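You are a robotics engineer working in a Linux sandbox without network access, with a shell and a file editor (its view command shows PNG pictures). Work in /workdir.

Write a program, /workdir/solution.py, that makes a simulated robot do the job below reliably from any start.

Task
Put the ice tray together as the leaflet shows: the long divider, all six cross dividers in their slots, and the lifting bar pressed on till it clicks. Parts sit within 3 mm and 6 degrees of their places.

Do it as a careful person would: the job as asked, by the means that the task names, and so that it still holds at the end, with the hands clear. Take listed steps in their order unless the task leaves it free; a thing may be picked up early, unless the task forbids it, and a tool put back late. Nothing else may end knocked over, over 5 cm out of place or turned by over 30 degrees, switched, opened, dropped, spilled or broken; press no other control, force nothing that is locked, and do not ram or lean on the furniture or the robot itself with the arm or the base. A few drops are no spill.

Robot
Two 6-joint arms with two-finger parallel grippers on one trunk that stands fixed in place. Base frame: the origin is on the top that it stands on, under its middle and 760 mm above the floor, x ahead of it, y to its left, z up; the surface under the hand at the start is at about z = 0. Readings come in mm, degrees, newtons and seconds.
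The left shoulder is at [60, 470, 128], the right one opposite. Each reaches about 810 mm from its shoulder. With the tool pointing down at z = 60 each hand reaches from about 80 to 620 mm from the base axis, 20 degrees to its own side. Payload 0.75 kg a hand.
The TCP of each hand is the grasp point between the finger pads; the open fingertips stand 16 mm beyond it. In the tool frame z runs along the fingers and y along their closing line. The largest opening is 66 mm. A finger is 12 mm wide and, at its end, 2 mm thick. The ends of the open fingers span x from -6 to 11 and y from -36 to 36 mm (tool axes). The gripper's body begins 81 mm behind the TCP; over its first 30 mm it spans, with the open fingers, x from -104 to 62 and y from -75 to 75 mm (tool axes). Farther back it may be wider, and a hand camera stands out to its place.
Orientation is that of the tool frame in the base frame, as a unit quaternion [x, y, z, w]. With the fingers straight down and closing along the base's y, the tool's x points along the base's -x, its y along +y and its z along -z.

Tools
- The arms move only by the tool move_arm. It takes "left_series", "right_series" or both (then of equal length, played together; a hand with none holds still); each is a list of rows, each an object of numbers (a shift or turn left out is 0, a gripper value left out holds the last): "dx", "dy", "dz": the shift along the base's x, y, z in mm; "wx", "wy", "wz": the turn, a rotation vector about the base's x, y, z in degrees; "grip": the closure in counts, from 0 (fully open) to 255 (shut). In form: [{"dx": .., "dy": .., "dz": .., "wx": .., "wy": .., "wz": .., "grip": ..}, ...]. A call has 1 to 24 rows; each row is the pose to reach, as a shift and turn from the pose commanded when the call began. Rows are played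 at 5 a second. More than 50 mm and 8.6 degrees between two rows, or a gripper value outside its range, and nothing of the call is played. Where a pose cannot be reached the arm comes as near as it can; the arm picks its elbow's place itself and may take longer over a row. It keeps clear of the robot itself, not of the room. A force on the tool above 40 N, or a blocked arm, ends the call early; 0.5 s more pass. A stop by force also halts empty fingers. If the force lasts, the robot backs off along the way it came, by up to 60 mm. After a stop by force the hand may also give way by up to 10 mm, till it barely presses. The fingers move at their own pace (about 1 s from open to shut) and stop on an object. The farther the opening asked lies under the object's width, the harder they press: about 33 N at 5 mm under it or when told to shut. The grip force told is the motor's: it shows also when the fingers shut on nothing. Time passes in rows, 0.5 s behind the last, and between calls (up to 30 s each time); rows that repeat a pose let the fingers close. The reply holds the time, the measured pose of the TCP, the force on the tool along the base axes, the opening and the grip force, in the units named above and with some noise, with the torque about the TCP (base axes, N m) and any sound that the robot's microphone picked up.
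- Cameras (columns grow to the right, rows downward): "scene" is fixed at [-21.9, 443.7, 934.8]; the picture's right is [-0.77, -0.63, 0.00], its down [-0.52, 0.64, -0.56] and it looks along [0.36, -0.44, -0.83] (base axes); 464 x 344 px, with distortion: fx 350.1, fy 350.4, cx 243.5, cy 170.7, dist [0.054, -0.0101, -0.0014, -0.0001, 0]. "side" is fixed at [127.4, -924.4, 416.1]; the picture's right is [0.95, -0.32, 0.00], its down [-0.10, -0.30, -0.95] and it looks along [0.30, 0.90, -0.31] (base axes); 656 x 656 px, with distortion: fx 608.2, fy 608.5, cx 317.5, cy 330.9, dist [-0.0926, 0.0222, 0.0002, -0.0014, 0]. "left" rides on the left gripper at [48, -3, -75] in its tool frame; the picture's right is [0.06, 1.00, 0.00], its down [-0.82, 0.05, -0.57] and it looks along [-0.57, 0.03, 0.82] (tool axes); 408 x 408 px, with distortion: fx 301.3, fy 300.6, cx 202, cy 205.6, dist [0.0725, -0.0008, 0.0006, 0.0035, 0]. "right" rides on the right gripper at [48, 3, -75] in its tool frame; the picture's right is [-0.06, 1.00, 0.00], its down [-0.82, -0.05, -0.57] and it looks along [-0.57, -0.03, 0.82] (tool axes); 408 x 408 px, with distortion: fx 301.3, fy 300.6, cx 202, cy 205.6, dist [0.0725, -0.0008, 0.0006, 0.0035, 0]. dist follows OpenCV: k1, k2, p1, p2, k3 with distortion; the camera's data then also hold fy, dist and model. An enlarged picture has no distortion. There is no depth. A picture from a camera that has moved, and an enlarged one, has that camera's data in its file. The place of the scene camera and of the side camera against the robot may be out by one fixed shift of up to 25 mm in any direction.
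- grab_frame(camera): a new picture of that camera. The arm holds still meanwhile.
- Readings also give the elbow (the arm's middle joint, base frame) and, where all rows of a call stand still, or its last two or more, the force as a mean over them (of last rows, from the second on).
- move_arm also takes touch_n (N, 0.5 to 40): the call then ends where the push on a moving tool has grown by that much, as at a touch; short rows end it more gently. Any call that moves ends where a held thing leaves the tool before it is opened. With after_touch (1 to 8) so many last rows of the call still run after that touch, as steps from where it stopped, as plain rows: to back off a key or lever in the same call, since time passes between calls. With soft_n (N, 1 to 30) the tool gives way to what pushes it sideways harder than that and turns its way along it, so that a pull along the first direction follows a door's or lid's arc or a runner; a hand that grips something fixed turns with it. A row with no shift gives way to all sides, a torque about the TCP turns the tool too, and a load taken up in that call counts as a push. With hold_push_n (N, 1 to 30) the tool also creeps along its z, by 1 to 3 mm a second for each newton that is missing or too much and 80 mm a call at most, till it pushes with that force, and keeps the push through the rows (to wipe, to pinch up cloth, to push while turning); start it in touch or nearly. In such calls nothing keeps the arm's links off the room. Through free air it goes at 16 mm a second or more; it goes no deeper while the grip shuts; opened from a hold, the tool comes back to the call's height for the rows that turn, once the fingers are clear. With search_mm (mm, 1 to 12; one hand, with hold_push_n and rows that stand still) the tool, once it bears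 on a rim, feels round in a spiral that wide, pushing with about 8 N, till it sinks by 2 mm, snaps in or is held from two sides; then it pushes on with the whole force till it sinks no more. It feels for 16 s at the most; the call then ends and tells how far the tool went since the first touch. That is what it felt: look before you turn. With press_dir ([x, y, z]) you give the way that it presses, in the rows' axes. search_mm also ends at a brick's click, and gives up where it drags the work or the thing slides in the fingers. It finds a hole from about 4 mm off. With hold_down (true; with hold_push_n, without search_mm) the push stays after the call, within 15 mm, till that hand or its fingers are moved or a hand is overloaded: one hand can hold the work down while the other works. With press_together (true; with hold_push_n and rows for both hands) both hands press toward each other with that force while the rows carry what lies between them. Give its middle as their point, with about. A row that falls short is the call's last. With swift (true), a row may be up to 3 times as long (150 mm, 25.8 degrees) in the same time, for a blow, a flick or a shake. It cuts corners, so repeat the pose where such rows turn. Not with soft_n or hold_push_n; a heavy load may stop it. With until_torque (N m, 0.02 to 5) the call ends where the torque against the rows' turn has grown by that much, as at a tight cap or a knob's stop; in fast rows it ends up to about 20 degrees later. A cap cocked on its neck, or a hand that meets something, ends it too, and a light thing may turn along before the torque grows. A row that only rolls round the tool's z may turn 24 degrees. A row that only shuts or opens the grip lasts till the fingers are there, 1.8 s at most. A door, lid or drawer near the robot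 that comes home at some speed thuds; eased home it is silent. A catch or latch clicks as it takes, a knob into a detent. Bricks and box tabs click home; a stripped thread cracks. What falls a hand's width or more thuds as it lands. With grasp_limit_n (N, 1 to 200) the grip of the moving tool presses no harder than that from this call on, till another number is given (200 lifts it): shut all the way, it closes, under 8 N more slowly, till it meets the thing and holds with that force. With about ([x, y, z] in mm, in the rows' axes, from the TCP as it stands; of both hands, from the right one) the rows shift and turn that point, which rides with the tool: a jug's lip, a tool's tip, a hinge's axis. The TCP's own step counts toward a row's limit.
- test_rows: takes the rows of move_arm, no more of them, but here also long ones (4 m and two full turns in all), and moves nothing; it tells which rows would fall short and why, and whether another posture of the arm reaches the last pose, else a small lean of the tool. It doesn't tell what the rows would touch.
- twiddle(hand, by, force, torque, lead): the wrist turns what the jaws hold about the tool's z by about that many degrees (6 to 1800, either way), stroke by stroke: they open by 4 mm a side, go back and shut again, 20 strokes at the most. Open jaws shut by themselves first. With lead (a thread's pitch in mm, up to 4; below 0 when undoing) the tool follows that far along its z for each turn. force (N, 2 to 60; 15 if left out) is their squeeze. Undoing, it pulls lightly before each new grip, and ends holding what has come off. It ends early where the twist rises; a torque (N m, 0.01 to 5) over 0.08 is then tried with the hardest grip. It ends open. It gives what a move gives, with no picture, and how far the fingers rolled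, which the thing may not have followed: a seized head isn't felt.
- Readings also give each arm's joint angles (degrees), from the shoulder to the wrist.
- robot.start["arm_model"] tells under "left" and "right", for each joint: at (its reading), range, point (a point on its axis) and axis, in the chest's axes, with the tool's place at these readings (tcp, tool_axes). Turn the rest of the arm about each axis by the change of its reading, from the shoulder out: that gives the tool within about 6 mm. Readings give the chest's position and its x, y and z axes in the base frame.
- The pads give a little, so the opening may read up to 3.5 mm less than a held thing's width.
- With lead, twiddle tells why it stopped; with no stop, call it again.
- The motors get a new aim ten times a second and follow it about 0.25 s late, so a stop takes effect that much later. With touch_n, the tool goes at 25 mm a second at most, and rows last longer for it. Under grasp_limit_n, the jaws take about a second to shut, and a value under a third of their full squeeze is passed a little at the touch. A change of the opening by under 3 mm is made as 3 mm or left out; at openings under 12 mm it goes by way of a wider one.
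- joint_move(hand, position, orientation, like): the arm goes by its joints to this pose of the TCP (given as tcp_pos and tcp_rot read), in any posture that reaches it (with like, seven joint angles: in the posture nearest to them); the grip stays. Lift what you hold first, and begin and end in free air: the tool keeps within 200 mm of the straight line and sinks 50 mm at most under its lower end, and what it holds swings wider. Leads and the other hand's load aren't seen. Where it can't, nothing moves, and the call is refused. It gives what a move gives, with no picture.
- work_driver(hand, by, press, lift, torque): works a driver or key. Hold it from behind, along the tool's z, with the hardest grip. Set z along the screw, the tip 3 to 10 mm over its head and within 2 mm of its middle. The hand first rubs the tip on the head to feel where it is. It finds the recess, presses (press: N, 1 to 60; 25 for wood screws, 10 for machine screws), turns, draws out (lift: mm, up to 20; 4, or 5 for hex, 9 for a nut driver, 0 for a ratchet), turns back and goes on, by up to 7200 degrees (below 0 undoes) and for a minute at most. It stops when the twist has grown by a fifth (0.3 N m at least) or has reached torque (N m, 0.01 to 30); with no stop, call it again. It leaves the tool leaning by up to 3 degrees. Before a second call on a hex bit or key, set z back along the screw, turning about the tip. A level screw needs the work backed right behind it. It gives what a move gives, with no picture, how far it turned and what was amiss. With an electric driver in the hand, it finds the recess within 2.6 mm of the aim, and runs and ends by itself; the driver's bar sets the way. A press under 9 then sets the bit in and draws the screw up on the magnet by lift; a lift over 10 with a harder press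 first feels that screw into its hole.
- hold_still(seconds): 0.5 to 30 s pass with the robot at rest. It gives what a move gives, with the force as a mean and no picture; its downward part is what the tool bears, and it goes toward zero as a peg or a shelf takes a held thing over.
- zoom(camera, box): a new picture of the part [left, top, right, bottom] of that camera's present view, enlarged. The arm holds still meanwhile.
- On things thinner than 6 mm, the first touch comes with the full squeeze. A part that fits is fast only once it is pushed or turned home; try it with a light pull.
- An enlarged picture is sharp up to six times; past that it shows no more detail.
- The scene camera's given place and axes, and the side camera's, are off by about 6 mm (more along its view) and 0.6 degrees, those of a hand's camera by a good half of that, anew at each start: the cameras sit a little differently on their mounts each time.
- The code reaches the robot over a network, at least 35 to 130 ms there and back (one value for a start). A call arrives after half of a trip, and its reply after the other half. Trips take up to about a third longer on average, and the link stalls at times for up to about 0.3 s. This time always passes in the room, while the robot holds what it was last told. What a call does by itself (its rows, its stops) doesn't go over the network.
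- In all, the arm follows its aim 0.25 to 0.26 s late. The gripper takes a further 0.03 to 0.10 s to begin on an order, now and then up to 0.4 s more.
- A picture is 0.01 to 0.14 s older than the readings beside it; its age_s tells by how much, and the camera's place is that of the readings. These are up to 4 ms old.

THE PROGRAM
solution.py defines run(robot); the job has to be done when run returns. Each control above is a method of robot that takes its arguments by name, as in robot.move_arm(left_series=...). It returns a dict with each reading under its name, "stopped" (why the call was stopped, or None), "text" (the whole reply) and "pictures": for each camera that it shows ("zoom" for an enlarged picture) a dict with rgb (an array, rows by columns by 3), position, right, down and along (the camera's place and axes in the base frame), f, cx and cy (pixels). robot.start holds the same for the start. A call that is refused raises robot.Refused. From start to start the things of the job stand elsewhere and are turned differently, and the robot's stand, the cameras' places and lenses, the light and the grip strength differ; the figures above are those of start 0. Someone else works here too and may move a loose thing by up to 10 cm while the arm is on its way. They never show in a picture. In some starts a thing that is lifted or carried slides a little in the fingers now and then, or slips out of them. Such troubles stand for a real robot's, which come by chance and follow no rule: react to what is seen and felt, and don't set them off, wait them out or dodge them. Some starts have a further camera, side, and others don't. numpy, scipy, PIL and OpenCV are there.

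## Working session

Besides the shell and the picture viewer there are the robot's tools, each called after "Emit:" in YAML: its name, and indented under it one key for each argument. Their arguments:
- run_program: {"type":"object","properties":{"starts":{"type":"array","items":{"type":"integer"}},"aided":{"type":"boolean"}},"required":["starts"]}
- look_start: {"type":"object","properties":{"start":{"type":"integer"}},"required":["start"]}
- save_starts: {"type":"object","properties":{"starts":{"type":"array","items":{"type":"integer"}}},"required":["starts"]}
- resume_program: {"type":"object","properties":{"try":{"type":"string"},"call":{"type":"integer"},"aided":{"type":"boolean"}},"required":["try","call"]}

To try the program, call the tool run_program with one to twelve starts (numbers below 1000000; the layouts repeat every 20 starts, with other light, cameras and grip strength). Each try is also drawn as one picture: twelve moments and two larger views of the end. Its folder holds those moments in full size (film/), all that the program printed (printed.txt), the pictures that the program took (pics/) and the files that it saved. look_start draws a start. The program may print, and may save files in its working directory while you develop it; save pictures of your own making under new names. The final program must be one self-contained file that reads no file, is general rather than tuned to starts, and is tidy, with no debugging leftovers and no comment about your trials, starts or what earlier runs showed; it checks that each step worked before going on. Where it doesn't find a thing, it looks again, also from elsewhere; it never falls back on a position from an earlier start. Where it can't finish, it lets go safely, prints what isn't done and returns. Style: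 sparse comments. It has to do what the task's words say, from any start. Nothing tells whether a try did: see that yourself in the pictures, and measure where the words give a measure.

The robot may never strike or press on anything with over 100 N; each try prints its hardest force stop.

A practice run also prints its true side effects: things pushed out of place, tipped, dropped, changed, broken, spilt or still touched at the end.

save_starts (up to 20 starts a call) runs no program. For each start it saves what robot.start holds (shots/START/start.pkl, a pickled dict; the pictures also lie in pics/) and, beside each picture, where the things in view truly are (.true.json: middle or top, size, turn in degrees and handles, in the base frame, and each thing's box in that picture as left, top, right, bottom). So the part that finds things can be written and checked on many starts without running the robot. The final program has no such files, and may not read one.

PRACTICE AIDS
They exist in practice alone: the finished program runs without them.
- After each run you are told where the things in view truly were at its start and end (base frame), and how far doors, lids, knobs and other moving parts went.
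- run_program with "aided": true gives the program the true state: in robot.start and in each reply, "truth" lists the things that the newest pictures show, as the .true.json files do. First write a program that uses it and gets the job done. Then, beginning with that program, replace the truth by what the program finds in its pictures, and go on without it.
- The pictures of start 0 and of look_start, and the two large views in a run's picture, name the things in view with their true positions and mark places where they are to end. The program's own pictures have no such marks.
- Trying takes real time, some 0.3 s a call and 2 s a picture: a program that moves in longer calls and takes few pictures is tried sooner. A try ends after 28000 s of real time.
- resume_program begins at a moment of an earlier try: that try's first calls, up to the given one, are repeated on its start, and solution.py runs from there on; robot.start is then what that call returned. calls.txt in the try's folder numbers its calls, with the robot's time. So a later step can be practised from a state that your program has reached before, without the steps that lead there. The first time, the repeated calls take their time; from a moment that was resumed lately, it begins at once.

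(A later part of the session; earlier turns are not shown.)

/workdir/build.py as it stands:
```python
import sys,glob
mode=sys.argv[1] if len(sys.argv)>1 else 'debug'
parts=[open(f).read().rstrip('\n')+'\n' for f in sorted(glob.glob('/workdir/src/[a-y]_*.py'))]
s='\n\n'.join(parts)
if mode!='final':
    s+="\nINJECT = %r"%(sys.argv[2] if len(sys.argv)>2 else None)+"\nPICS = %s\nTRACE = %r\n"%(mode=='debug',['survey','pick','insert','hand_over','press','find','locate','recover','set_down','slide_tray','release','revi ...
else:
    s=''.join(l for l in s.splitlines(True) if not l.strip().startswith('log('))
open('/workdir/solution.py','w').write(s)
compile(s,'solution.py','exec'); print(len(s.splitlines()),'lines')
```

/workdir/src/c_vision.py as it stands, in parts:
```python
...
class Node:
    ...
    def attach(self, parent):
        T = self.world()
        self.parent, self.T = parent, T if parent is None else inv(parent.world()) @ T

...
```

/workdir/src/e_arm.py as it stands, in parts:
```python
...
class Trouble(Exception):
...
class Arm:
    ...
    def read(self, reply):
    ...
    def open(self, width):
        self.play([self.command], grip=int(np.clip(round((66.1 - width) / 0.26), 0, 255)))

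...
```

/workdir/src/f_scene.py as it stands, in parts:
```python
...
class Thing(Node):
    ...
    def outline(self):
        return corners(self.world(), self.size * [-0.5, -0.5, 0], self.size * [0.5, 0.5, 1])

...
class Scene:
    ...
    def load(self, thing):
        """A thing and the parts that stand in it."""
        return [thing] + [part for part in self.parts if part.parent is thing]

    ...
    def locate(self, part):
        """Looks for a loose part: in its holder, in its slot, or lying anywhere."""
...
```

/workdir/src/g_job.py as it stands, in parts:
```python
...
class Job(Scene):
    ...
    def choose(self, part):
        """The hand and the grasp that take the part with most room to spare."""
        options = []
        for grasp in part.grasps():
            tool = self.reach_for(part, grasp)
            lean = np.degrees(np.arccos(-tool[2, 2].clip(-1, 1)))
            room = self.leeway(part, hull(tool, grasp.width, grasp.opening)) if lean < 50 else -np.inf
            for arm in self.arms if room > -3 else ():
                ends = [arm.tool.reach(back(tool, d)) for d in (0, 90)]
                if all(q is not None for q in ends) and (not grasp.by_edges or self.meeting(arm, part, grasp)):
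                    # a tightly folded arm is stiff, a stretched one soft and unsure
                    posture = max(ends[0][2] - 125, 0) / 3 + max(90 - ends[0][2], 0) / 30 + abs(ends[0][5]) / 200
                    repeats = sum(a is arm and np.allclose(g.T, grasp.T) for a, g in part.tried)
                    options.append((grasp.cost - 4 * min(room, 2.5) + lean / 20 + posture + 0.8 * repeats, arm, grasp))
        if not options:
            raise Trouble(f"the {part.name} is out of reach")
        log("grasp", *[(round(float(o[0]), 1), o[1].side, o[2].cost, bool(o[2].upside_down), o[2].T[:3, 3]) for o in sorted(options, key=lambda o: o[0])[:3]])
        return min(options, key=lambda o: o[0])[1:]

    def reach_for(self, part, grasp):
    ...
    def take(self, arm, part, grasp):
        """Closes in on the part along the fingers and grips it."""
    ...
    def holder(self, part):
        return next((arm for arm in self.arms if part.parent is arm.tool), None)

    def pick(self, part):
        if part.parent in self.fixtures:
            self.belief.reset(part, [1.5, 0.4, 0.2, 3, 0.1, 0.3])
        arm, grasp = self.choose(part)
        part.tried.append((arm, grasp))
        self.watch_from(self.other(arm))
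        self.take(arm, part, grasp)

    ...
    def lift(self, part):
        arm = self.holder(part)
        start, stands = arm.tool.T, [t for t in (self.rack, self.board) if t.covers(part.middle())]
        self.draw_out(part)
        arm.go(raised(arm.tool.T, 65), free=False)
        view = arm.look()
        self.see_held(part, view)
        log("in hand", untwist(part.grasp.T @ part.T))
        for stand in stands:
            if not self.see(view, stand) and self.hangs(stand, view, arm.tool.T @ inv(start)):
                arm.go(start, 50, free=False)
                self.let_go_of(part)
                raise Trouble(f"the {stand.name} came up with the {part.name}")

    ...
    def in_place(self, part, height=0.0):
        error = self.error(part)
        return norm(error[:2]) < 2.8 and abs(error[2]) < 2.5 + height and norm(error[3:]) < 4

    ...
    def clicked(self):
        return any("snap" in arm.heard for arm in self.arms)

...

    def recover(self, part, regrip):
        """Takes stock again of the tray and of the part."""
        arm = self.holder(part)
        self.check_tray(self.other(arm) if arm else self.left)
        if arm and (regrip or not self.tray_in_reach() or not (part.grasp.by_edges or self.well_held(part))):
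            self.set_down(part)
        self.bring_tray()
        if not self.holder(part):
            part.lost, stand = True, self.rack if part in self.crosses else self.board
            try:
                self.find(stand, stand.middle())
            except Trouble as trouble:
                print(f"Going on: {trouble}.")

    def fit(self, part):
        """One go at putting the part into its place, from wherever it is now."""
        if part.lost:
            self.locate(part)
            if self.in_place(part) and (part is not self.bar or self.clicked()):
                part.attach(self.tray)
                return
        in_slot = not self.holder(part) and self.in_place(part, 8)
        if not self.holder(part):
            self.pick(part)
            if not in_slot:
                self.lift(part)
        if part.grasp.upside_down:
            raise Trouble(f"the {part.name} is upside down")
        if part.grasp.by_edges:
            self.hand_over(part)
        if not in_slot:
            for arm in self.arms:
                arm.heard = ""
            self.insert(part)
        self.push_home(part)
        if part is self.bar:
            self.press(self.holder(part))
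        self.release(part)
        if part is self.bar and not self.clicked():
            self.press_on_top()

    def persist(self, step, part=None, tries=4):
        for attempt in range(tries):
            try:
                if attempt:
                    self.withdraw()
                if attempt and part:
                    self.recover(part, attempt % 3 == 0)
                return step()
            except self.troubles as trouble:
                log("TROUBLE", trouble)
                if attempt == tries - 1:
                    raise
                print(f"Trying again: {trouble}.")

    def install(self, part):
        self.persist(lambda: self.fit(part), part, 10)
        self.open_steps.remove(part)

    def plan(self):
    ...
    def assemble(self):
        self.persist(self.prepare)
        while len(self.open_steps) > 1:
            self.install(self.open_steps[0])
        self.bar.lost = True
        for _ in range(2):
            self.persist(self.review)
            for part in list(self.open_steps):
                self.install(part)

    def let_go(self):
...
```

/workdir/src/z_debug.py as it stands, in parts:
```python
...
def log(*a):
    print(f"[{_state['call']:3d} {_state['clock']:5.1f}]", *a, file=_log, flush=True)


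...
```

```bash
cd /workdir && for s in 92 93 94 95 96 97; do echo == $s; grep -v '^\[.*\] m[0-9]' runs/035_start$s/log.txt | python3 -c "
import sys,re
L=[l.rstrip() for l in sys.stdin]
for i,l in enumerate(L):
    if 'INJECT drop' in l:
        ins=None
        for j in range(i,len(L)):
            if 'inspect' in L[j]: ins=L[j]
            if '> pick' in L[j]:
                print(L[j][12:], '|', re.sub(r'array|\s+',' ',ins.split('] (')[-1]), '|', L[j+1][12:45]); break
"; done; grep -v '^\[.*\] m[0-9]' runs/035_start94/log.txt | awk '/INJECT/{f=1} f' | cut -c1-220 | grep -v "> withdraw\|> recover\|> find\|error\|in hand" | head -60
```

```text
== 92
> pick long divider |  ([ 335.6, -309.1, 8.7]),  ([ 0.2, -0. , 10. ])) | grasp (-9.4, 'right', 0, False, a
> pick cross divider 1 |  ([302.2, 162.8, 10.3]),  ([ 0.1, -1.2, 9.9])) | grasp (-9.4, 'left', 0, False, ar
> pick cross divider 2 |  ([318.6, 198.7, 9.6]),  ([-0. , 0.9, 10. ])) | grasp (-9.3, 'left', 0, False, ar
> pick cross divider 4 |  ([317.3, 277.3, 9.5]),  ([-0. , 0.6, 10. ])) | grasp (-9.8, 'left', 0, False, ar
== 93
> pick long divider |  ([ 340.8, -311.1, 9.8]),  ([ 0., 0., 10.])) | grasp (-9.4, 'right', 0, False, a
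> pick cross divider 2 |  ([337.6, 197.9, 9. ]),  ([-0., -0., 10.])) | grasp (-9.3, 'left', 0, False, ar
> pick cross divider 5 |  ([324.8, 315.9, 23.6]),  ([-1.9, -9.8, -0. ])) | grasp (-4.9, 'left', 5, False, ar
> pick cross divider 6 |  ([314.6, 351.8, 9.8]),  ([ 0.1, -0.8, 10. ])) | grasp (-8.1, 'left', 0, False, ar
== 94
> pick cross divider 6 |  ([302.6, 137. , 23.1]),  ([-0.4, 10. , 0.2])) | grasp (9.5, 'left', 5, False, arr
 > pick cross divider 3 |  ([303. , 259.5, 10.5]),  ([-0.1, -1.3, 9.9])) |  grasp (-9.3, 'left', 0, False, a
 > pick cross divider 2 |  ([333.5, 298.5, 23.7]),  ([-2.6, -9.6, -0. ])) |  grasp (-4.9, 'left', 5, False, a
 > pick lifting bar |  ([ 248.9, -352.1, 14.6]),  ([-9.7, -1.1, -2. ])) |  grasp (3.0, 'right', 8, False, a
== 95
> pick long divider |  ([ 365.4, -317.2, 0.4]),  ([10. , 0.1, -0.4])) | grasp (13.8, 'right', 5, False, a
> pick cross divider 3 |  ([304.9, 217.4, 8. ]),  ([-0.3, 1.2, 9.9])) | grasp (-9.3, 'left', 0, False, ar
 > pick cross divider 4 |  ([ 361.5, -123.9, 0.8]),  ([ 2.6, -9.4, 2.1])) |  grasp (10.3, 'left', 0, False, a
== 96
> pick cross divider 5 |  ([286. , 213.9, 23.9]),  ([ 2.7, -9.6, -0.2])) | grasp (-4.6, 'left', 5, False, ar
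> pick cross divider 4 |  ([309.3, 237. , 10. ]),  ([ 0. , 0.8, 10. ])) | grasp (-9.3, 'left', 0, False, ar
> pick cross divider 2 |  ([331.3, 344.7, 23.9]),  ([ -0.7, -10. , -0.1])) | grasp (-0.8, 'left', 5, False, ar
> pick lifting bar |  ([ 320.9, -298.4, 15.2]),  ([-10. , 0.6, 0.3])) | grasp (2.1, 'right', 8, False, ar
== 97
> pick long divider |  ([ 351.4, -306.5, 8.6]),  ([ 9.7, 0.6, -2.3])) | grasp (4.7, 'right', 5, False, ar
> pick cross divider 1 |  ([286.4, 141.7, 24.2]),  ([ 2.4, 9.7, -0.2])) | grasp (-2.5, 'left', 5, False, ar
> pick cross divider 3 |  ([288.7, 220. , 22.7]),  ([-0.5, 10. , 0.3])) | grasp (7.4, 'left', 5, False, arr
[111 170.0] INJECT drop at [294.  153.  101.9]
[112 173.0] STOPPED move_arm injected drop
[112 173.0] TROUBLE the left arm was stopped (injected drop)
[127 198.2] > locate cross divider 6
[135 215.1] inspect [-0.25, 0.17, 0.17] (array([314. , 151.2,  34.6]), array([0.8, 1.4, 9.9]))
[141 235.6] inspect [-0.1, 0.6, 0.86, 0.6, 0.86, 0.6, 0.86, 0.86, 0.6] (array([302.6, 137. ,  23.1]), array([-0.4, 10. ,  0.2]))
[141 235.6] > pick cross divider 6
[141 235.6] grasp (9.5, 'left', 5, False, array([-29.8, -14.5,  23.9])) (9.8, 'left', 5, False, array([-36.2, -14.5,  23.9])) (10.9, 'left', 5, False, array([ 36.2, -14.5,  23.9]))
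[146 254.6] FORCE left [-5.2 -1.4 35.9] [263.6 158.8  73.7]
[146 254.6] TROUBLE the left hand met something
[147 255.6] FORCE left [-3.2 -2.5 36. ] [264.2 158.4  73.8]
[153 266.8] > locate cross divider 6
[161 283.0] inspect [0.16, 0.11, 0.17] (array([314.3, 151.4,  34.3]), array([0.8, 1.3, 9.9]))
[167 302.8] inspect [-0.15, 0.61, 0.85, 0.61, 0.85, 0.61, 0.85, 0.85, 0.61] (array([303.5, 136.6,  22.9]), array([-0.4, 10. ,  0. ]))
[167 302.8] > pick cross divider 6
[167 302.8] grasp (9.6, 'left', 5, False, array([ 36.2, -14.5,  23.9])) (10.0, 'left', 5, False, array([ 29.8, -14.5,  23.9])) (10.3, 'left', 5, False, array([-36.2, -14.5,  23.9]))
[179 327.0] at grasp [-0.4  0.   0.2 -0.2 -0.   0. ]
[181 333.6] gap 49.5 47.7 33.1
[184 336.5] > hand_over cross divider 6
[190 353.0] TROUBLE the cross divider 6 is not where it was
[196 365.3] > set_down cross divider 6
[199 377.5] FORCE left [-1.9  2.2 20. ] [250.9 -67.1  27.9]
[204 386.5] > locate cross divider 6
[211 400.6] inspect [0.2, 0.93, 0.66, 0.93, 0.66, 0.66, 0.93, 0.93, 0.66] (array([233.4, -51.7,   5.5]), array([ -0.7, -10. ,   0.2]))
[211 400.6] > pick cross divider 6
[211 400.6] grasp (-4.6, 'right', 5, False, array([-29.8,  14.5,  23.9])) (-4.4, 'right', 5, False, array([-36.2,  14.5,  23.9])) (-3.4, 'left', 5, False, array([-29.8,  14.5,  23.9]))
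[226 436.3] at grasp [ 0.5  0.4 -0.6 -0.1  0.1 -0. ]
[228 438.9] gap 0.0 47.7 25.3
[228 438.9] TROUBLE the right hand did not get the grip it meant
[236 451.8] > locate cross divider 6
[243 465.0] inspect [0.06, 0.93, 0.68, 0.93, 0.67] (array([233. , -37.3,   5.9]), array([ -0.7, -10. ,  -0. ]))
[243 465.0] > pick cross divider 6
[243 465.0] grasp (7.0, 'right', 5, False, array([-36.2,  14.5,  23.9])) (7.6, 'right', 5, False, array([-29.8,  14.5,  23.9])) (7.8, 'left', 5, False, array([-29.8,  14.5,  23.9]))
[258 491.6] at grasp [-0.1  0.8  0.6 -0.3 -0.1  0.2]
[260 494.4] gap 46.8 47.7 32.8
[263 497.4] > hand_over cross divider 6
[278 521.8] at grasp [ 1.2  0.5  0.5 -0.2  0.2 -0.2]
[280 523.9] gap 2.0 3.0 33.1
[284 530.6] > insert cross divider 6
[302 556.1] > release cross divider 6
[307 561.7] seated (True, array([-0.4,  0. , -0.2, -0.9,  0.2,  0.2]))
[307 561.7] > pick cross divider 5
[307 561.7] grasp (-9.7, 'left', 0, False, array([-16. ,   0. ,  41.7])) (-9.4, 'left', 0, False, array([16. , -0. , 41.7])) (-6.7, 'left', 3, False, array([22.4,  0. , 41.7]))
[318 581.7] at grasp [-0.6 -0.8 -0.   0.2 -0.2  0.2]
[320 583.9] gap 0.0 3.0 26.2
[320 583.9] TROUBLE the left hand did not get the grip it meant
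[329 598.8] > locate cross divider 5
[337 613.2] inspect [-0.16, 0.17, 0.15] (array([313.5, 179.6,  25.1]), array([-0.3,  0.3, 10. ]))
[342 629.4] inspect [-0.42, 0.03, -0.25, -0.28, 0.03] (array([381.9, 338.8,  30.1]), array([-3. ,  8.2, -4.9]))
[346 644.7] inspect [-0.35, 0.1, 0.08, 0.15, 0.07] (array([356.6,   5.5,  25.7]), array([ 5.4,  7.5, -3.7]))
[353 662.9] inspect [-0.45, 0.0, 0.02, 0.0, 0.0] (array([477. ,  82.4,   4. ]), array([-5.4, -7.2,  4.4]))
[357 674.7] inspect [-0.45, 0.0, 0.0, 0.0, 0.0] (array([468.9,  64.8,  24.4]), array([-3.1,  8.9, -3.3]))
[364 695.1] inspect [-0.04, 0.41, 0.43, -0.06, 0.26, 0.37, 0.54, 0.23, 0.43] (array([264.2, -39.5,  -0.1]), array([-10. ,  -0.7,   0.5]))
[368 712.4] inspect [-0.06, 0.43, -0.14, 0.34, -0.24, 0.03, 0.07, 0.43, 0.02] (array([226.6, -40.3,  -0.3]), array([ 9.7, -2.3,  0.2]))
[376 736.7] inspect [-0.42, -0.2, -0.24, -0.3, 0.0] (array([353.8, 153.2,  24.6]), array([-2.5, -8.8, -4.1]))
[381 751.5] inspect [-0.41, -0.19, -0.21, -0.05, -0.27] (array([309. , 111.7,  22.8]), array([ 9. ,  3. , -3.3]))
[384 760.2] inspect [-0.27, 0.23, 0.32, -0.23, 0.32, 0.22, 0.32, 0.32, 0.22] (array([218.8, -89.4,   5. ]), array([-0.9, 10. ,  0.1]))
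[384 760.2] inspect [-0.27, 0.22, 0.32, -0.06, 0.32, 0.22, 0.32, 0.32, 0.22] (array([218.9, -89.3,   4.8]), array([-0.9, 10. ,  0.1]))
[392 781.8] inspect [-0.44, 0.06, 0.13, 0.1, 0.12] (array([ 362.5, -133.1,   10.7]), array([-9.3,  0.5,  3.6]))
[396 794.9] inspect [-0.45, 0.03, 0.03, 0.04, 0.05] (array([ 354.9, -179.5,   19.8]), array([-0.5,  9.9, -1.6]))
```

```bash
cd /workdir && python3 - <<'EOF'
p='src/g_job.py'
s=open(p).read()
def rep(a,b):
    global s
    assert s.count(a)==1,(s.count(a),a)
    s=s.replace(a,b)
rep('''        """The hand and the grasp that take the part with most room to spare."""
        options = []
''','''        """The cost, the hand and the grasp for taking the part with most room to spare."""
        options = [(np.inf, None, None)]
''')
rep('''0.8 * repeats, arm, grasp))
        if not options:
            raise Trouble(f"the {part.name} is out of reach")
        log("grasp", *[(round(float(o[0]), 1), o[1].side, o[2].cost, bool(o[2].upside_down), o[2].T[:3, 3]) for o in sorted(options, key=lambda o: o[0])[:3]])
        return min(options, key=lambda o: o[0])[1:]
''','''2 * repeats, arm, grasp))
        log("grasp", part.name, *[(round(float(o[0]), 1), o[1].side, o[2].cost, bool(o[2].upside_down), o[2].T[:3, 3]) for o in sorted(options[1:], key=lambda o: o[0])[:2]])
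        return min(options, key=lambda o: o[0])

    def put_off(self, part):
        """Cross dividers are alike, so one that is hemmed in waits for the others; gives the part to take."""
        easy, steps = -4, self.open_steps
        spares = [c for c in steps if c in self.crosses and not any(map(self.tray.covers, c.outline()))]
        if part in spares and not self.holder(part) and self.choose(part)[0] > easy:
            order = sorted(spares, key=lambda c: max(self.choose(c)[0], easy))
            for cross, (k, place) in zip(order, [(steps.index(c), c.place) for c in spares]):
                steps[k], cross.place = cross, place
            part.lost = part is not steps[0] and part.parent is None
        return steps[0]
''')
rep('''        arm, grasp = self.choose(part)
''','''        _, arm, grasp = self.choose(part)
        if arm is None:
            raise Trouble(f"the {part.name} is out of reach")
''')
rep('''    def recover(self, part, regrip):
        """Takes stock again of the tray and of the part."""
        arm = self.holder(part)
''','''    def recover(self, regrip):
        """Takes stock again of the tray and of the next part."""
        part = self.open_steps[0]
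        arm = self.holder(part)
''')
rep('''    def fit(self, part):
        """One go at putting the part into its place, from wherever it is now."""
        if part.lost:
            self.locate(part)
            if self.in_place(part) and (part is not self.bar or self.clicked()):
                part.attach(self.tray)
                return
        in_slot''','''    def fit(self):
        """One go at putting the next part into its place, from wherever it is now."""
        part = self.open_steps[0]
        if part.lost:
            self.locate(part)
            if self.in_place(part) and (part is not self.bar or self.clicked()):
                part.attach(self.tray)
                return
        part = self.put_off(part)
        in_slot''')
rep('''    def persist(self, step, part=None, tries=4):''','''    def persist(self, step, recover=None, tries=4):''')
rep('''                if attempt and part:
                    self.recover(part, attempt % 3 == 0)
''','''                if attempt and recover:
                    recover(attempt % 3 == 0)
''')
rep('''    def install(self, part):
        self.persist(lambda: self.fit(part), part, 10)
        self.open_steps.remove(part)
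''','''    def install(self, leave=0):
        while len(self.open_steps) > leave:
            self.persist(self.fit, self.recover, 10)
            del self.open_steps[0]
''')
rep('''        while len(self.open_steps) > 1:
            self.install(self.open_steps[0])
        self.bar.lost = True
        for _ in range(2):
            self.persist(self.review)
            for part in list(self.open_steps):
                self.install(part)
''','''        self.install(leave=1)
        self.bar.lost = True
        for _ in range(2):
            self.persist(self.review)
            self.install()
''')
s=s.replace("let_go_of","leave_part")
open(p,'w').write(s)
EOF
grep -n "leave_part\|let_go" src/*.py; python3 build.py nopics lift
```

```text
src/g_job.py:217:                self.leave_part(part)
src/g_job.py:227:    def leave_part(self, part):
src/g_job.py:400:                return self.leave_part(part)
src/g_job.py:516:    def let_go(self):
src/g_job.py:528:                      ("clear the hands", lambda: job.persist(job.let_go))):
1984 lines
```

Emit:
run_program:
  starts: [94,95,97,98,99]

```text
start 94: the program ran to its end; ended at 1043 s after 663 calls; force stops 0; side effects: none; picture: runs/036_start94/film.png
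truly, at the start (base frame, mm): ice tray middle [334.0, 9.0, 18.0], turned 157.0 degrees; long divider middle [338.0, -310.0, 31.0], turned -90.0 degrees; cross divider middle [298.0, 339.0, 34.0], turned 2.0 degrees; cross divider middle [300.0, 301.0, 34.0], turned 2.0 degrees; cross divider middle [302.0, 263.0, 34.0], turned 2.0 degrees; cross divider middle [303.0, 225.0, 34.0], turned 2.0 degrees; cross divider middle [305.0, 187.0, 34.0], turned 2.0 degrees; cross divider middle [306.0, 149.0, 34.0], turned 2.0 degrees; lifting bar middle [263.0, -359.0, 28.0], turned 102.0 degrees; divider rack middle [302.0, 244.0, 11.0], turned -88.0 degrees; drying board middle [308.0, -310.0, 11.0], turned -90.0 degrees; coffee mill crank middle [650.0, -14.0, 237.0], turned to 0.0 degrees (shut 0.0, open 360.0); nutcracker middle [527.0, 412.0, 29.0], turned -90.0 degrees; nutcracker lever middle [667.0, 412.0, 200.0], turned to 100.0 degrees (shut 0.0, open 100.0); crisper box middle [475.0, 556.0, 86.0], turned -90.0 degrees; ice tray leaflet middle [630.0, -336.0, 133.0], turned -83.0 degrees
truly, at the end (base frame, mm): ice tray middle [337.0, 9.0, 18.0], turned 157.0 degrees; long divider middle [337.0, 9.0, 25.0], turned -23.0 degrees; cross divider middle [290.0, 29.0, 28.0], turned 67.0 degrees; cross divider middle [321.0, 15.0, 28.0], turned 67.0 degrees; cross divider middle [353.0, 2.0, 28.0], turned -113.0 degrees; cross divider middle [384.0, -11.0, 28.0], turned 67.0 degrees; cross divider middle [415.0, -24.0, 28.0], turned -113.0 degrees; cross divider middle [259.0, 42.0, 28.0], turned 67.0 degrees; lifting bar middle [337.0, 9.0, 50.0], turned 157.0 degrees; divider rack middle [301.0, 251.0, 11.0], turned -87.0 degrees; drying board middle [308.0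, -310.0, 11.0], turned -90.0 degrees; ice tray leaflet middle [630.0, -336.0, 133.0], turned -83.0 degrees; coffee mill crank middle [650.0, -14.0, 237.0], turned to 0.0 degrees (shut 0.0, open 360.0); crisper box middle [475.0, 556.0, 86.0], turned -90.0 degrees; nutcracker middle [527.0, 412.0, 29.0], turned -90.0 degrees; nutcracker lever middle [667.0, 412.0, 200.0], turned to 100.0 degrees (shut 0.0, open 100.0)
truly, parts that move: coffee mill crank turns from 0 (shut) to 360 (open) degrees: 0 at the start, 0 to 0 on the way, 0 at the end; nutcracker lever turns from 0 (shut) to 100 (open) degrees: 100 at the start, 100 to 100 on the way, 100 at the end
Trying again: the left arm was stopped (injected drop).
Trying again: the left arm was stopped (injected drop).
Trying again: the left arm was stopped (injected drop).
Trying again: the right arm was stopped (injected drop).
The ice tray is assembled.

start 95: the program ran to its end; ended at 1046 s after 617 calls; force stops 0; side effects: none; picture: runs/036_start95/film.png
truly, at the start (base frame, mm): ice tray middle [333.0, -2.0, 18.0], turned -25.0 degrees; long divider middle [335.0, -315.0, 31.0], turned -91.0 degrees; cross divider middle [306.0, 339.0, 34.0], turned 3.0 degrees; cross divider middle [309.0, 302.0, 34.0], turned 3.0 degrees; cross divider middle [311.0, 264.0, 34.0], turned 3.0 degrees; cross divider middle [313.0, 226.0, 34.0], turned 3.0 degrees; cross divider middle [315.0, 188.0, 34.0], turned 3.0 degrees; cross divider middle [317.0, 150.0, 34.0], turned 3.0 degrees; lifting bar middle [275.0, -314.0, 34.0], turned -91.0 degrees; divider rack middle [312.0, 245.0, 11.0], turned -87.0 degrees; coffee mill crank middle [650.0, -14.0, 237.0], turned to 0.0 degrees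 (shut 0.0, open 360.0); drying board middle [305.0, -314.0, 11.0], turned -91.0 degrees; nutcracker middle [527.0, 412.0, 29.0], turned -90.0 degrees; nutcracker lever middle [667.0, 412.0, 200.0], turned to 100.0 degrees (shut 0.0, open 100.0); crisper box middle [475.0, 556.0, 86.0], turned -90.0 degrees; ice tray leaflet middle [621.0, -333.0, 133.0], turned -79.0 degrees
truly, at the end (base frame, mm): ice tray middle [347.0, -2.0, 18.0], turned -24.0 degrees; long divider middle [347.0, -3.0, 25.0], turned -24.0 degrees; cross divider middle [301.0, 18.0, 28.0], turned -114.0 degrees; cross divider middle [332.0, 4.0, 28.0], turned -114.0 degrees; cross divider middle [269.0, 32.0, 28.0], turned 66.0 degrees; cross divider middle [363.0, -9.0, 28.0], turned -114.0 degrees; cross divider middle [394.0, -23.0, 28.0], turned -113.0 degrees; cross divider middle [425.0, -36.0, 28.0], turned -114.0 degrees; lifting bar middle [347.0, -3.0, 50.0], turned -24.0 degrees; divider rack middle [312.0, 246.0, 11.0], turned -86.0 degrees; drying board middle [305.0, -314.0, 11.0], turned -91.0 degrees; ice tray leaflet middle [621.0, -333.0, 133.0], turned -79.0 degrees; coffee mill crank middle [650.0, -14.0, 237.0], turned to 0.0 degrees (shut 0.0, open 360.0); nutcracker middle [527.0, 412.0, 29.0], turned -90.0 degrees; crisper box middle [475.0, 556.0, 86.0], turned -90.0 degrees; nutcracker lever middle [667.0, 412.0, 200.0], turned to 100.0 degrees (shut 0.0, open 100.0)
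truly, parts that move: coffee mill crank turns from 0 (shut) to 360 (open) degrees: 0 at the start, 0 to 0 on the way, 0 at the end; nutcracker lever turns from 0 (shut) to 100 (open) degrees: 100 at the start, 100 to 100 on the way, 100 at the end
Trying again: the left arm was stopped (injected drop).
Trying again: the left arm was stopped (injected drop).
Trying again: the left arm was stopped (injected drop).
Trying again: the right arm was stopped (injected drop).
Trying again: the lifting bar did not go home.
The ice tray is assembled.

start 97: the program ran to its end; ended at 1210 s after 680 calls; force stops 10, the hardest at 58 N; side effects: none; picture: runs/036_start97/film.png
truly, at the start (base frame, mm): ice tray middle [341.0, -11.0, 18.0], turned 87.0 degrees; long divider middle [329.0, -310.0, 31.0], turned -88.0 degrees; cross divider middle [308.0, 355.0, 34.0], turned 0.0 degrees; cross divider middle [308.0, 317.0, 34.0], turned 0.0 degrees; cross divider middle [308.0, 279.0, 34.0], turned 0.0 degrees; cross divider middle [308.0, 241.0, 34.0], turned 0.0 degrees; cross divider middle [308.0, 203.0, 34.0], turned 0.0 degrees; cross divider middle [308.0, 165.0, 34.0], turned 0.0 degrees; lifting bar middle [269.0, -312.0, 34.0], turned -88.0 degrees; coffee mill crank middle [650.0, -14.0, 237.0], turned to 0.0 degrees (shut 0.0, open 360.0); divider rack middle [308.0, 260.0, 11.0], turned -90.0 degrees; drying board middle [299.0, -311.0, 11.0], turned -88.0 degrees; ice tray leaflet middle [624.0, -281.0, 133.0], turned -98.0 degrees; nutcracker lever middle [667.0, 412.0, 200.0], turned to 100.0 degrees (shut 0.0, open 100.0); crisper box middle [475.0, 556.0, 86.0], turned -90.0 degrees; nutcracker middle [527.0, 412.0,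 29.0], turned -90.0 degrees
truly, at the end (base frame, mm): ice tray middle [266.0, -34.0, 18.0], turned 21.0 degrees; long divider middle [266.0, -34.0, 25.0], turned -159.0 degrees; cross divider middle [304.0, 411.0, 2.0], turned 11.0 degrees; cross divider middle [282.0, -28.0, 28.0], turned 111.0 degrees; cross divider middle [250.0, -40.0, 28.0], turned 111.0 degrees; cross divider middle [218.0, -52.0, 28.0], turned -69.0 degrees; cross divider middle [187.0, -64.0, 28.0], turned 111.0 degrees; cross divider middle [314.0, -16.0, 28.0], turned 111.0 degrees; lifting bar middle [269.0, -312.0, 34.0], turned -89.0 degrees; divider rack middle [308.0, 258.0, 11.0], turned -90.0 degrees; drying board middle [298.0, -311.0, 11.0], turned -89.0 degrees; coffee mill crank middle [650.0, -14.0, 237.0], turned to 0.0 degrees (shut 0.0, open 360.0); nutcracker middle [527.0, 412.0, 29.0], turned -90.0 degrees; nutcracker lever middle [667.0, 412.0, 200.0], turned to 100.0 degrees (shut 0.0, open 100.0); folded white t-shirt middle [271.0, -370.0, -174.0], turned -89.0 degrees; crisper box middle [474.0, 572.0, 85.0], turned -93.0 degrees
truly, parts that move: coffee mill crank turns from 0 (shut) to 360 (open) degrees: 0 at the start, 0 to 0 on the way, 0 at the end; nutcracker lever turns from 0 (shut) to 100 (open) degrees: 100 at the start, 100 to 100 on the way, 100 at the end
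Trying again: the left arm was stopped (injected drop).
Trying again: the left arm was stopped (injected drop).
Trying again: the left arm was stopped (injected drop).
Trying again: the left arm was stopped (stopped in row 8 (left hand): the held thing left the tool; the commanded pose is now the measured one).
Trying again: the left arm was stopped (stopped in row 6 (left hand): the force on the tool passed its limit at 48 N (the readings are from after the stop); the commanded pose is now the measured one).
Trying again: the left arm was stopped (stopped in row 6 (left hand): the force on the tool passed its limit at 51 N (the readings are from after the stop); the commanded pose is now the measured one).
Trying again: the left arm was stopped (stopped in row 6 (left hand): the force on the tool passed its limit at 58 N (the readings are from after the stop); the commanded pose is now the measured one).
Trying again: the left arm was stopped (stopped in row 6 (left hand): the force on the tool passed its limit at 57 N (the readings are from after the stop); the commanded pose is now the measured one).
Trying again: the left arm was stopped (stopped in row 6 (left hand): the force on the tool passed its limit at 46 N (the readings are from after the stop); the commanded pose is now the measured one).
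Trying again: the left arm was stopped (stopped in row 6 (left hand): the force on the tool passed its limit at 54 N (the readings are from after the stop); the commanded pose is now the measured one).
Trying again: the left arm was stopped (stopped in row 6 (left hand): the force on the tool passed its limit at 52 N (the readings are from after the stop); the commanded pose is now the measured one).
Trying again: the left arm was stopped (stopped in row 6 (left hand): the force on the tool passed its limit at 47 N (the readings are from after the stop); the commanded pose is now the measured one).
Trying again: the left arm was stopped (stopped in row 6 (left hand): the force on the tool passed its limit at 47 N (the readings are from after the stop); the commanded pose is now the measured one).
Could not assemble the tray: the left arm was stopped (stopped in row 6 (left hand): the force on the tool passed its limit at 53 N (the readings are from after the stop); the commanded pose is now the measured one).
Not done: cross divider 6, lifting bar.

start 98: the program ran to its end; ended at 819 s after 554 calls; force stops 0; side effects: none; picture: runs/036_start98/film.png
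truly, at the start (base frame, mm): ice tray middle [316.0, 0.0, 18.0], turned -90.0 degrees; long divider middle [331.0, -293.0, 31.0], turned -90.0 degrees; cross divider middle [308.0, 355.0, 34.0], turned 0.0 degrees; cross divider middle [308.0, 317.0, 34.0], turned 0.0 degrees; cross divider middle [308.0, 279.0, 34.0], turned 0.0 degrees; cross divider middle [308.0, 241.0, 34.0], turned 0.0 degrees; cross divider middle [308.0, 203.0, 34.0], turned 0.0 degrees; cross divider middle [308.0, 165.0, 34.0], turned 0.0 degrees; lifting bar middle [225.0, -285.0, 12.0], turned -95.0 degrees; divider rack middle [308.0, 260.0, 11.0], turned -90.0 degrees; coffee mill crank middle [650.0, -14.0, 237.0], turned to 0.0 degrees (shut 0.0, open 360.0); drying board middle [301.0, -293.0, 11.0], turned -90.0 degrees; nutcracker lever middle [667.0, 412.0, 200.0], turned to 100.0 degrees (shut 0.0, open 100.0); crisper box middle [475.0, 556.0, 86.0], turned -90.0 degrees; ice tray leaflet middle [664.0, -276.0, 133.0], turned -89.0 degrees; nutcracker middle [527.0, 412.0, 29.0], turned -90.0 degrees
truly, at the end (base frame, mm): ice tray middle [307.0, -9.0, 18.0], turned -89.0 degrees; long divider middle [307.0, -9.0, 25.0], turned -89.0 degrees; cross divider middle [306.0, 76.0, 28.0], turned -179.0 degrees; cross divider middle [307.0, 42.0, 28.0], turned -179.0 degrees; cross divider middle [307.0, 8.0, 28.0], turned 1.0 degrees; cross divider middle [308.0, -26.0, 28.0], turned -179.0 degrees; cross divider middle [308.0, -60.0, 28.0], turned -179.0 degrees; cross divider middle [309.0, -94.0, 28.0], turned -179.0 degrees; lifting bar middle [307.0, -9.0, 50.0], turned -89.0 degrees; divider rack middle [308.0, 257.0, 11.0], turned -90.0 degrees; drying board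 middle [301.0, -293.0, 11.0], turned -90.0 degrees
truly, parts that move: coffee mill crank turns from 0 (shut) to 360 (open) degrees: 0 at the start, 0 to 0 on the way, 0 at the end; nutcracker lever turns from 0 (shut) to 100 (open) degrees: 100 at the start, 100 to 100 on the way, 100 at the end
Trying again: the left arm was stopped (injected drop).
Trying again: the left arm was stopped (injected drop).
Trying again: the left arm was stopped (injected drop).
Trying again: the right arm was stopped (injected drop).
The ice tray is assembled.

start 99: the program ran to its end; ended at 979 s after 590 calls; force stops 0; side effects: none; picture: runs/036_start99/film.png
truly, at the start (base frame, mm): ice tray middle [291.0, -47.0, 18.0], turned 17.0 degrees; long divider middle [288.0, -310.0, 31.0], turned -90.0 degrees; cross divider middle [236.0, 325.0, 34.0], turned 7.0 degrees; cross divider middle [241.0, 287.0, 34.0], turned 7.0 degrees; cross divider middle [245.0, 249.0, 34.0], turned 7.0 degrees; cross divider middle [250.0, 212.0, 34.0], turned 7.0 degrees; cross divider middle [254.0, 174.0, 34.0], turned 7.0 degrees; cross divider middle [259.0, 136.0, 34.0], turned 7.0 degrees; lifting bar middle [188.0, -371.0, 12.0], turned -90.0 degrees; divider rack middle [247.0, 231.0, 11.0], turned -83.0 degrees; coffee mill crank middle [600.0, -14.0, 237.0], turned to 0.0 degrees (shut 0.0, open 360.0); drying board middle [258.0, -310.0, 11.0], turned -90.0 degrees; ice tray leaflet middle [583.0, -310.0, 133.0], turned -82.0 degrees; nutcracker middle [477.0, 412.0, 29.0], turned -90.0 degrees
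truly, at the end (base frame, mm): ice tray middle [285.0, -37.0, 18.0], turned 17.0 degrees; long divider middle [286.0, -37.0, 25.0], turned -163.0 degrees; cross divider middle [334.0, -22.0, 28.0], turned 107.0 degrees; cross divider middle [302.0, -32.0, 28.0], turned 107.0 degrees; cross divider middle [269.0, -42.0, 28.0], turned 107.0 degrees; cross divider middle [237.0, -52.0, 28.0], turned 107.0 degrees; cross divider middle [204.0, -61.0, 28.0], turned 107.0 degrees; cross divider middle [367.0, -13.0, 28.0], turned 107.0 degrees; lifting bar middle [286.0, -37.0, 50.0], turned -163.0 degrees; drying board middle [258.0, -310.0, 11.0], turned -90.0 degrees; divider rack middle [247.0, 233.0, 11.0], turned -83.0 degrees; ice tray leaflet middle [583.0, -310.0, 133.0], turned -82.0 degrees
truly, parts that move: coffee mill crank turns from 0 (shut) to 360 (open) degrees: 0 at the start, 0 to 0 on the way, 0 at the end; nutcracker lever turns from 0 (shut) to 100 (open) degrees: 100 at the start, 100 to 100 on the way, 100 at the end
Trying again: the left arm was stopped (injected drop).
Trying again: the left arm was stopped (injected drop).
Trying again: the left arm was stopped (injected drop).
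Trying again: the right arm was stopped (injected drop).
The ice tray is assembled.
```

```bash
cd /workdir && grep -v '^\[.*\] m[0-9]' runs/036_start97/log.txt | awk '/held thing left/{f=1} f' | cut -c1-200 | head -36; ls runs/036_start97/film; tail -5 runs/036_start97/calls.txt | cut -c1-300
```

```text
[364 570.8] STOPPED move_arm stopped in row 8 (left hand): the held thing left the tool; the commanded pose is now the measured one
[364 570.8] TROUBLE the left arm was stopped (stopped in row 8 (left hand): the held thing left the tool; the commanded pose is now the measured one)
[364 570.8] > withdraw
[368 577.5] > recover 
[369 577.5] > find rack 
[372 583.6] > locate cross divider 1
[379 599.9] inspect [0.14, 0.12, 0.1] (array([306.4,  -8.8,  13.1]), array([-0.7, -0.1, 10. ]))
[384 613.8] inspect [0.06, 0.65, 0.94, 0.65, 0.94] (array([241.4,  54.9,   1.2]), array([-0.2, 10. , -0. ]))
[384 613.8] grasp cross divider 1 (-4.7, 'left', 5, False, array([ 36.2, -14.5,  23.9])) (-4.7, 'left', 5, False, array([-29.8, -14.5,  23.9]))
[384 613.8] > pick cross divider 1
[384 613.8] grasp cross divider 1 (-4.7, 'left', 5, False, array([ 36.2, -14.5,  23.9])) (-4.7, 'left', 5, False, array([-29.8, -14.5,  23.9]))
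[394 633.3] at grasp [ 0.1  0.1 -0.9  0.3 -0.  -0.1]
[396 635.8] gap 46.8 47.7 33.3
[399 638.6] in hand [-0.1 -0.5 -0.3 -0.1 -0.5 -0.1]
[399 638.6] > hand_over cross divider 1
[402 646.9] in hand [-0.3  0.7 -0.1 -0.2 -0.2 -1.5]
[419 670.5] at grasp [-1.4 -0.6 -0.3  0.2  0.2  0.2]
[421 672.5] gap 3.2 3.0 33.1
[425 679.9] in hand [-1.  -0.2  2.2  0.6 -0.2 -0. ]
[425 679.9] > insert cross divider 1
[429 686.5] error [ 6.5 -3.3 63.9 -1.5 -2.   0.7] [-1.4 -0.   8.7  0.6 -1.5  0.1]
[435 693.5] error [-0.2 -0.4 38.3 -0.2  0.5 -0.2] [-1.6  0.   8.7  0.5 -1.2  0.1]
[439 702.1] error [-0.5 -0.1 16.6 -0.1  1.3 -0. ] [-2.5  0.   5.8  0.4  0.   0.1]
[442 705.8] error [-0.3 -0.  -0.2  0.1  0.   0. ] [-2.3  0.1  5.5  0.6 -0.3  0.1]
[442 705.8] > release cross divider 1
[447 715.8] seated (True, array([-0.4, -0.4,  0.6, -0.6,  0.1,  0.1]))
[447 715.8] > locate cross divider 6
[454 730.2] inspect [0.06, 0.25, 0.25] (array([301.4, 355.5,  23.8]), array([-0.5, -0.1, 10. ]))
[458 739.2] inspect [-0.07, 0.97, 0.68, 0.97, 0.68] (array([300.5, 389.1,   0.7]), array([-2.1,  9.8,  0.2]))
[458 739.2] grasp cross divider 6 (-1.7, 'left', 5, False, array([-36.2,  14.5,  23.9])) (-0.7, 'left', 5, False, array([-29.8,  14.5,  23.9]))
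[458 739.2] grasp cross divider 6 (-1.7, 'left', 5, False, array([-36.2,  14.5,  23.9])) (-0.7, 'left', 5, False, array([-29.8,  14.5,  23.9]))
[458 739.2] > pick cross divider 6
[458 739.2] grasp cross divider 6 (-1.7, 'left', 5, False, array([-36.2,  14.5,  23.9])) (-0.7, 'left', 5, False, array([-29.8,  14.5,  23.9]))
[464 756.0] STOPPED move_arm stopped in row 6 (left hand): the force on the tool passed its limit at 48 N (the readings are from after the stop); the commanded pose is now the measured one
[464 756.0] TROUBLE the left arm was stopped (stopped in row 6 (left hand): the force on the tool passed its limit at 48 N (the readings are from after the stop); the commanded pose is now the measure
[464 756.0] > withdraw
00_0s.png
01_43s.png
02_80s.png
03_139s.png
04_201s.png
05_285s.png
06_393s.png
07_548s.png
08_716s.png
09_886s.png
10_1042s.png
11_1210s.png
676 1202.1 s move_arm
677 1203.1 s move_arm
678 1206.0 s move_arm
679 1206.8 s joint_move
680 1210.3 s move_arm
```

View /workdir/runs/036_start97/film.png

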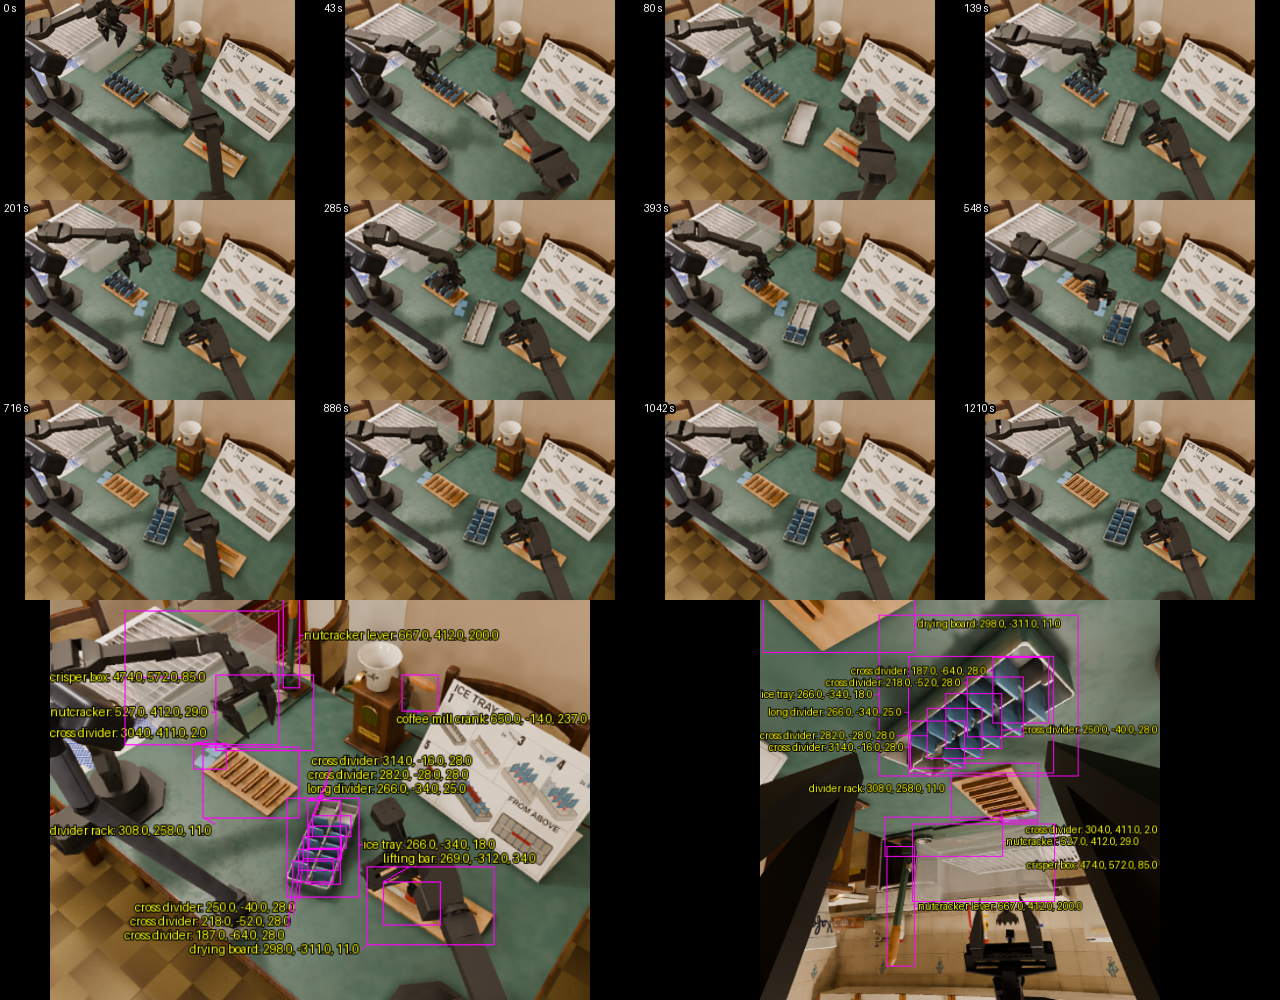

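```bash
cd /workdir && python3 - <<'EOF'
import json,glob,collections
for s in range(20):
    d={}
    for f in glob.glob(f'shots/{s}/pics/*.true.json')+glob.glob(f'shots/{s}/*.true.json'):
        j=json.load(open(f))
        for t in (j if isinstance(j,list) else j.get('things',j.get('truth',[]))):
            d[t['name']]=t
    out=[]
    for n,t in d.items():
        if any(k in n for k in('divider','ice tray','lifting','drying','crank','lever')) and 'leaflet' not in n and 'rack' not in n: continue
        m=t.get('middle') or t.get('top')
        if m and m[2]>0: out.append(f"{n.split()[-1]}{[round(v) for v in m]}{[round(v) for v in t.get('size',[])]}")
    print(s,' '.join(out))
EOF
grep -v '^\[.*\] m[0-9]' runs/036_start97/log.txt | awk '/held thing left/{f=1} f' | grep "FORCE\|grasp cross divider 6" | cut -c1-150 | uniq | head -20
```

```text
0 
1 
2 
3 
4 
5 
6 
7 
8 
9 
10 
11 
12 
13 
14 
15 
16 
17 
18 
19 
[458 739.2] grasp cross divider 6 (-1.7, 'left', 5, False, array([-36.2,  14.5,  23.9])) (-0.7, 'left', 5, False, array([-29.8,  14.5,  23.9]))
[483 791.4] grasp cross divider 6 (-1.9, 'left', 5, False, array([ 36.2, -14.5,  23.9])) (-0.8, 'left', 5, False, array([ 29.8, -14.5,  23.9]))
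[506 836.5] grasp cross divider 6 (-0.8, 'left', 5, False, array([-29.8,  14.5,  23.9])) (0.2, 'left', 5, False, array([-36.2,  14.5,  23.9]))
[530 886.3] grasp cross divider 6 (-0.8, 'left', 5, False, array([ 29.8, -14.5,  23.9])) (0.1, 'left', 5, False, array([ 36.2, -14.5,  23.9]))
[554 936.3] grasp cross divider 6 (0.1, 'left', 5, False, array([ 36.2, -14.5,  23.9])) (1.2, 'left', 5, False, array([ 29.8, -14.5,  23.9]))
[577 983.3] grasp cross divider 6 (1.2, 'left', 5, False, array([ 29.8, -14.5,  23.9])) (2.1, 'left', 5, False, array([ 36.2, -14.5,  23.9]))
[601 1034.8] grasp cross divider 6 (2.2, 'left', 5, False, array([ 36.2, -14.5,  23.9])) (3.2, 'left', 5, False, array([ 29.8, -14.5,  23.9]))
[624 1083.7] grasp cross divider 6 (3.2, 'left', 5, False, array([ 29.8, -14.5,  23.9])) (4.1, 'left', 5, False, array([ 36.2, -14.5,  23.9]))
[648 1133.9] grasp cross divider 6 (4.1, 'left', 5, False, array([ 36.2, -14.5,  23.9])) (5.2, 'left', 5, False, array([ 29.8, -14.5,  23.9]))
[671 1183.2] grasp cross divider 6 (5.2, 'left', 5, False, array([ 29.8, -14.5,  23.9])) (6.1, 'left', 5, False, array([ 36.2, -14.5,  23.9]))
```

```bash
cd /workdir && ls shots | head -30 | tr '\n' ' '; ls shots/17 shots/17/pics 2>/dev/null; f=$(find shots/17 -name '*scene*.true.json' | head -1); head -c 1500 $f
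```

```text
0 1 10 11 12 13 14 15 16 17 18 19 2 20 21 22 23 24 25 26 27 28 29 3 30 31 32 33 34 35 shots/17:
pics
start.pkl

shots/17/pics:
000_left.json
000_left.png
000_left.true.json
000_right.json
000_right.png
000_right.true.json
000_scene.json
000_scene.png
000_scene.true.json
000_side.json
000_side.png
000_side.true.json
{"time_s": 0.0, "things": [{"name": "ice tray", "centre": [341.0, -11.0, 18.0], "size": [246.0, 102.0, 36.0], "yaw": 87.0, "tilt": 0, "foot_top_z": [0.0, 36.0], "box": [204, 149, 287, 210]}, {"name": "long divider", "centre": [329.0, -310.0, 31.0], "size": [239.0, 3.0, 42.0], "yaw": -88.0, "tilt": 0, "foot_top_z": [10.0, 52.0], "box": [304, 239, 372, 296]}, {"name": "cross divider", "centre": [308.0, 355.0, 34.0], "size": [95.0, 3.0, 48.0], "yaw": 0.0, "tilt": 0, "foot_top_z": [10.0, 58.0], "box": [145, 110, 172, 133]}, {"name": "cross divider", "centre": [308.0, 317.0, 34.0], "size": [95.0, 3.0, 48.0], "yaw": 0.0, "tilt": 0, "foot_top_z": [10.0, 58.0], "box": [152, 115, 179, 140]}, {"name": "cross divider", "centre": [308.0, 279.0, 34.0], "size": [95.0, 3.0, 48.0], "yaw": 0.0, "tilt": 0, "foot_top_z": [10.0, 58.0], "box": [159, 121, 186, 146]}, {"name": "cross divider", "centre": [308.0, 241.0, 34.0], "size": [95.0, 3.0, 48.0], "yaw": 0.0, "tilt": 0, "foot_top_z": [10.0, 58.0], "box": [166, 127, 194, 152]}, {"name": "cross divider", "centre": [308.0, 203.0, 34.0], "size": [95.0, 3.0, 48.0], "yaw": 0.0, "tilt": 0, "foot_top_z": [10.0, 58.0], "box": [173, 134, 201, 159]}, {"name": "cross divider", "centre": [308.0, 165.0, 34.0], "size": [95.0, 3.0, 48.0], "yaw": 0.0, "tilt": 0, "foot_top_z": [10.0, 58.0], "box": [182, 141, 209, 167]}, {"name": "lifting bar", "centre": [269.0, -312.0, 34.0], "size": [216.0, 12.0, 36.0], "yaw": -88.0, "tilt": 0, "foot_top_z":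 [16.0, 52.0], "box"
```

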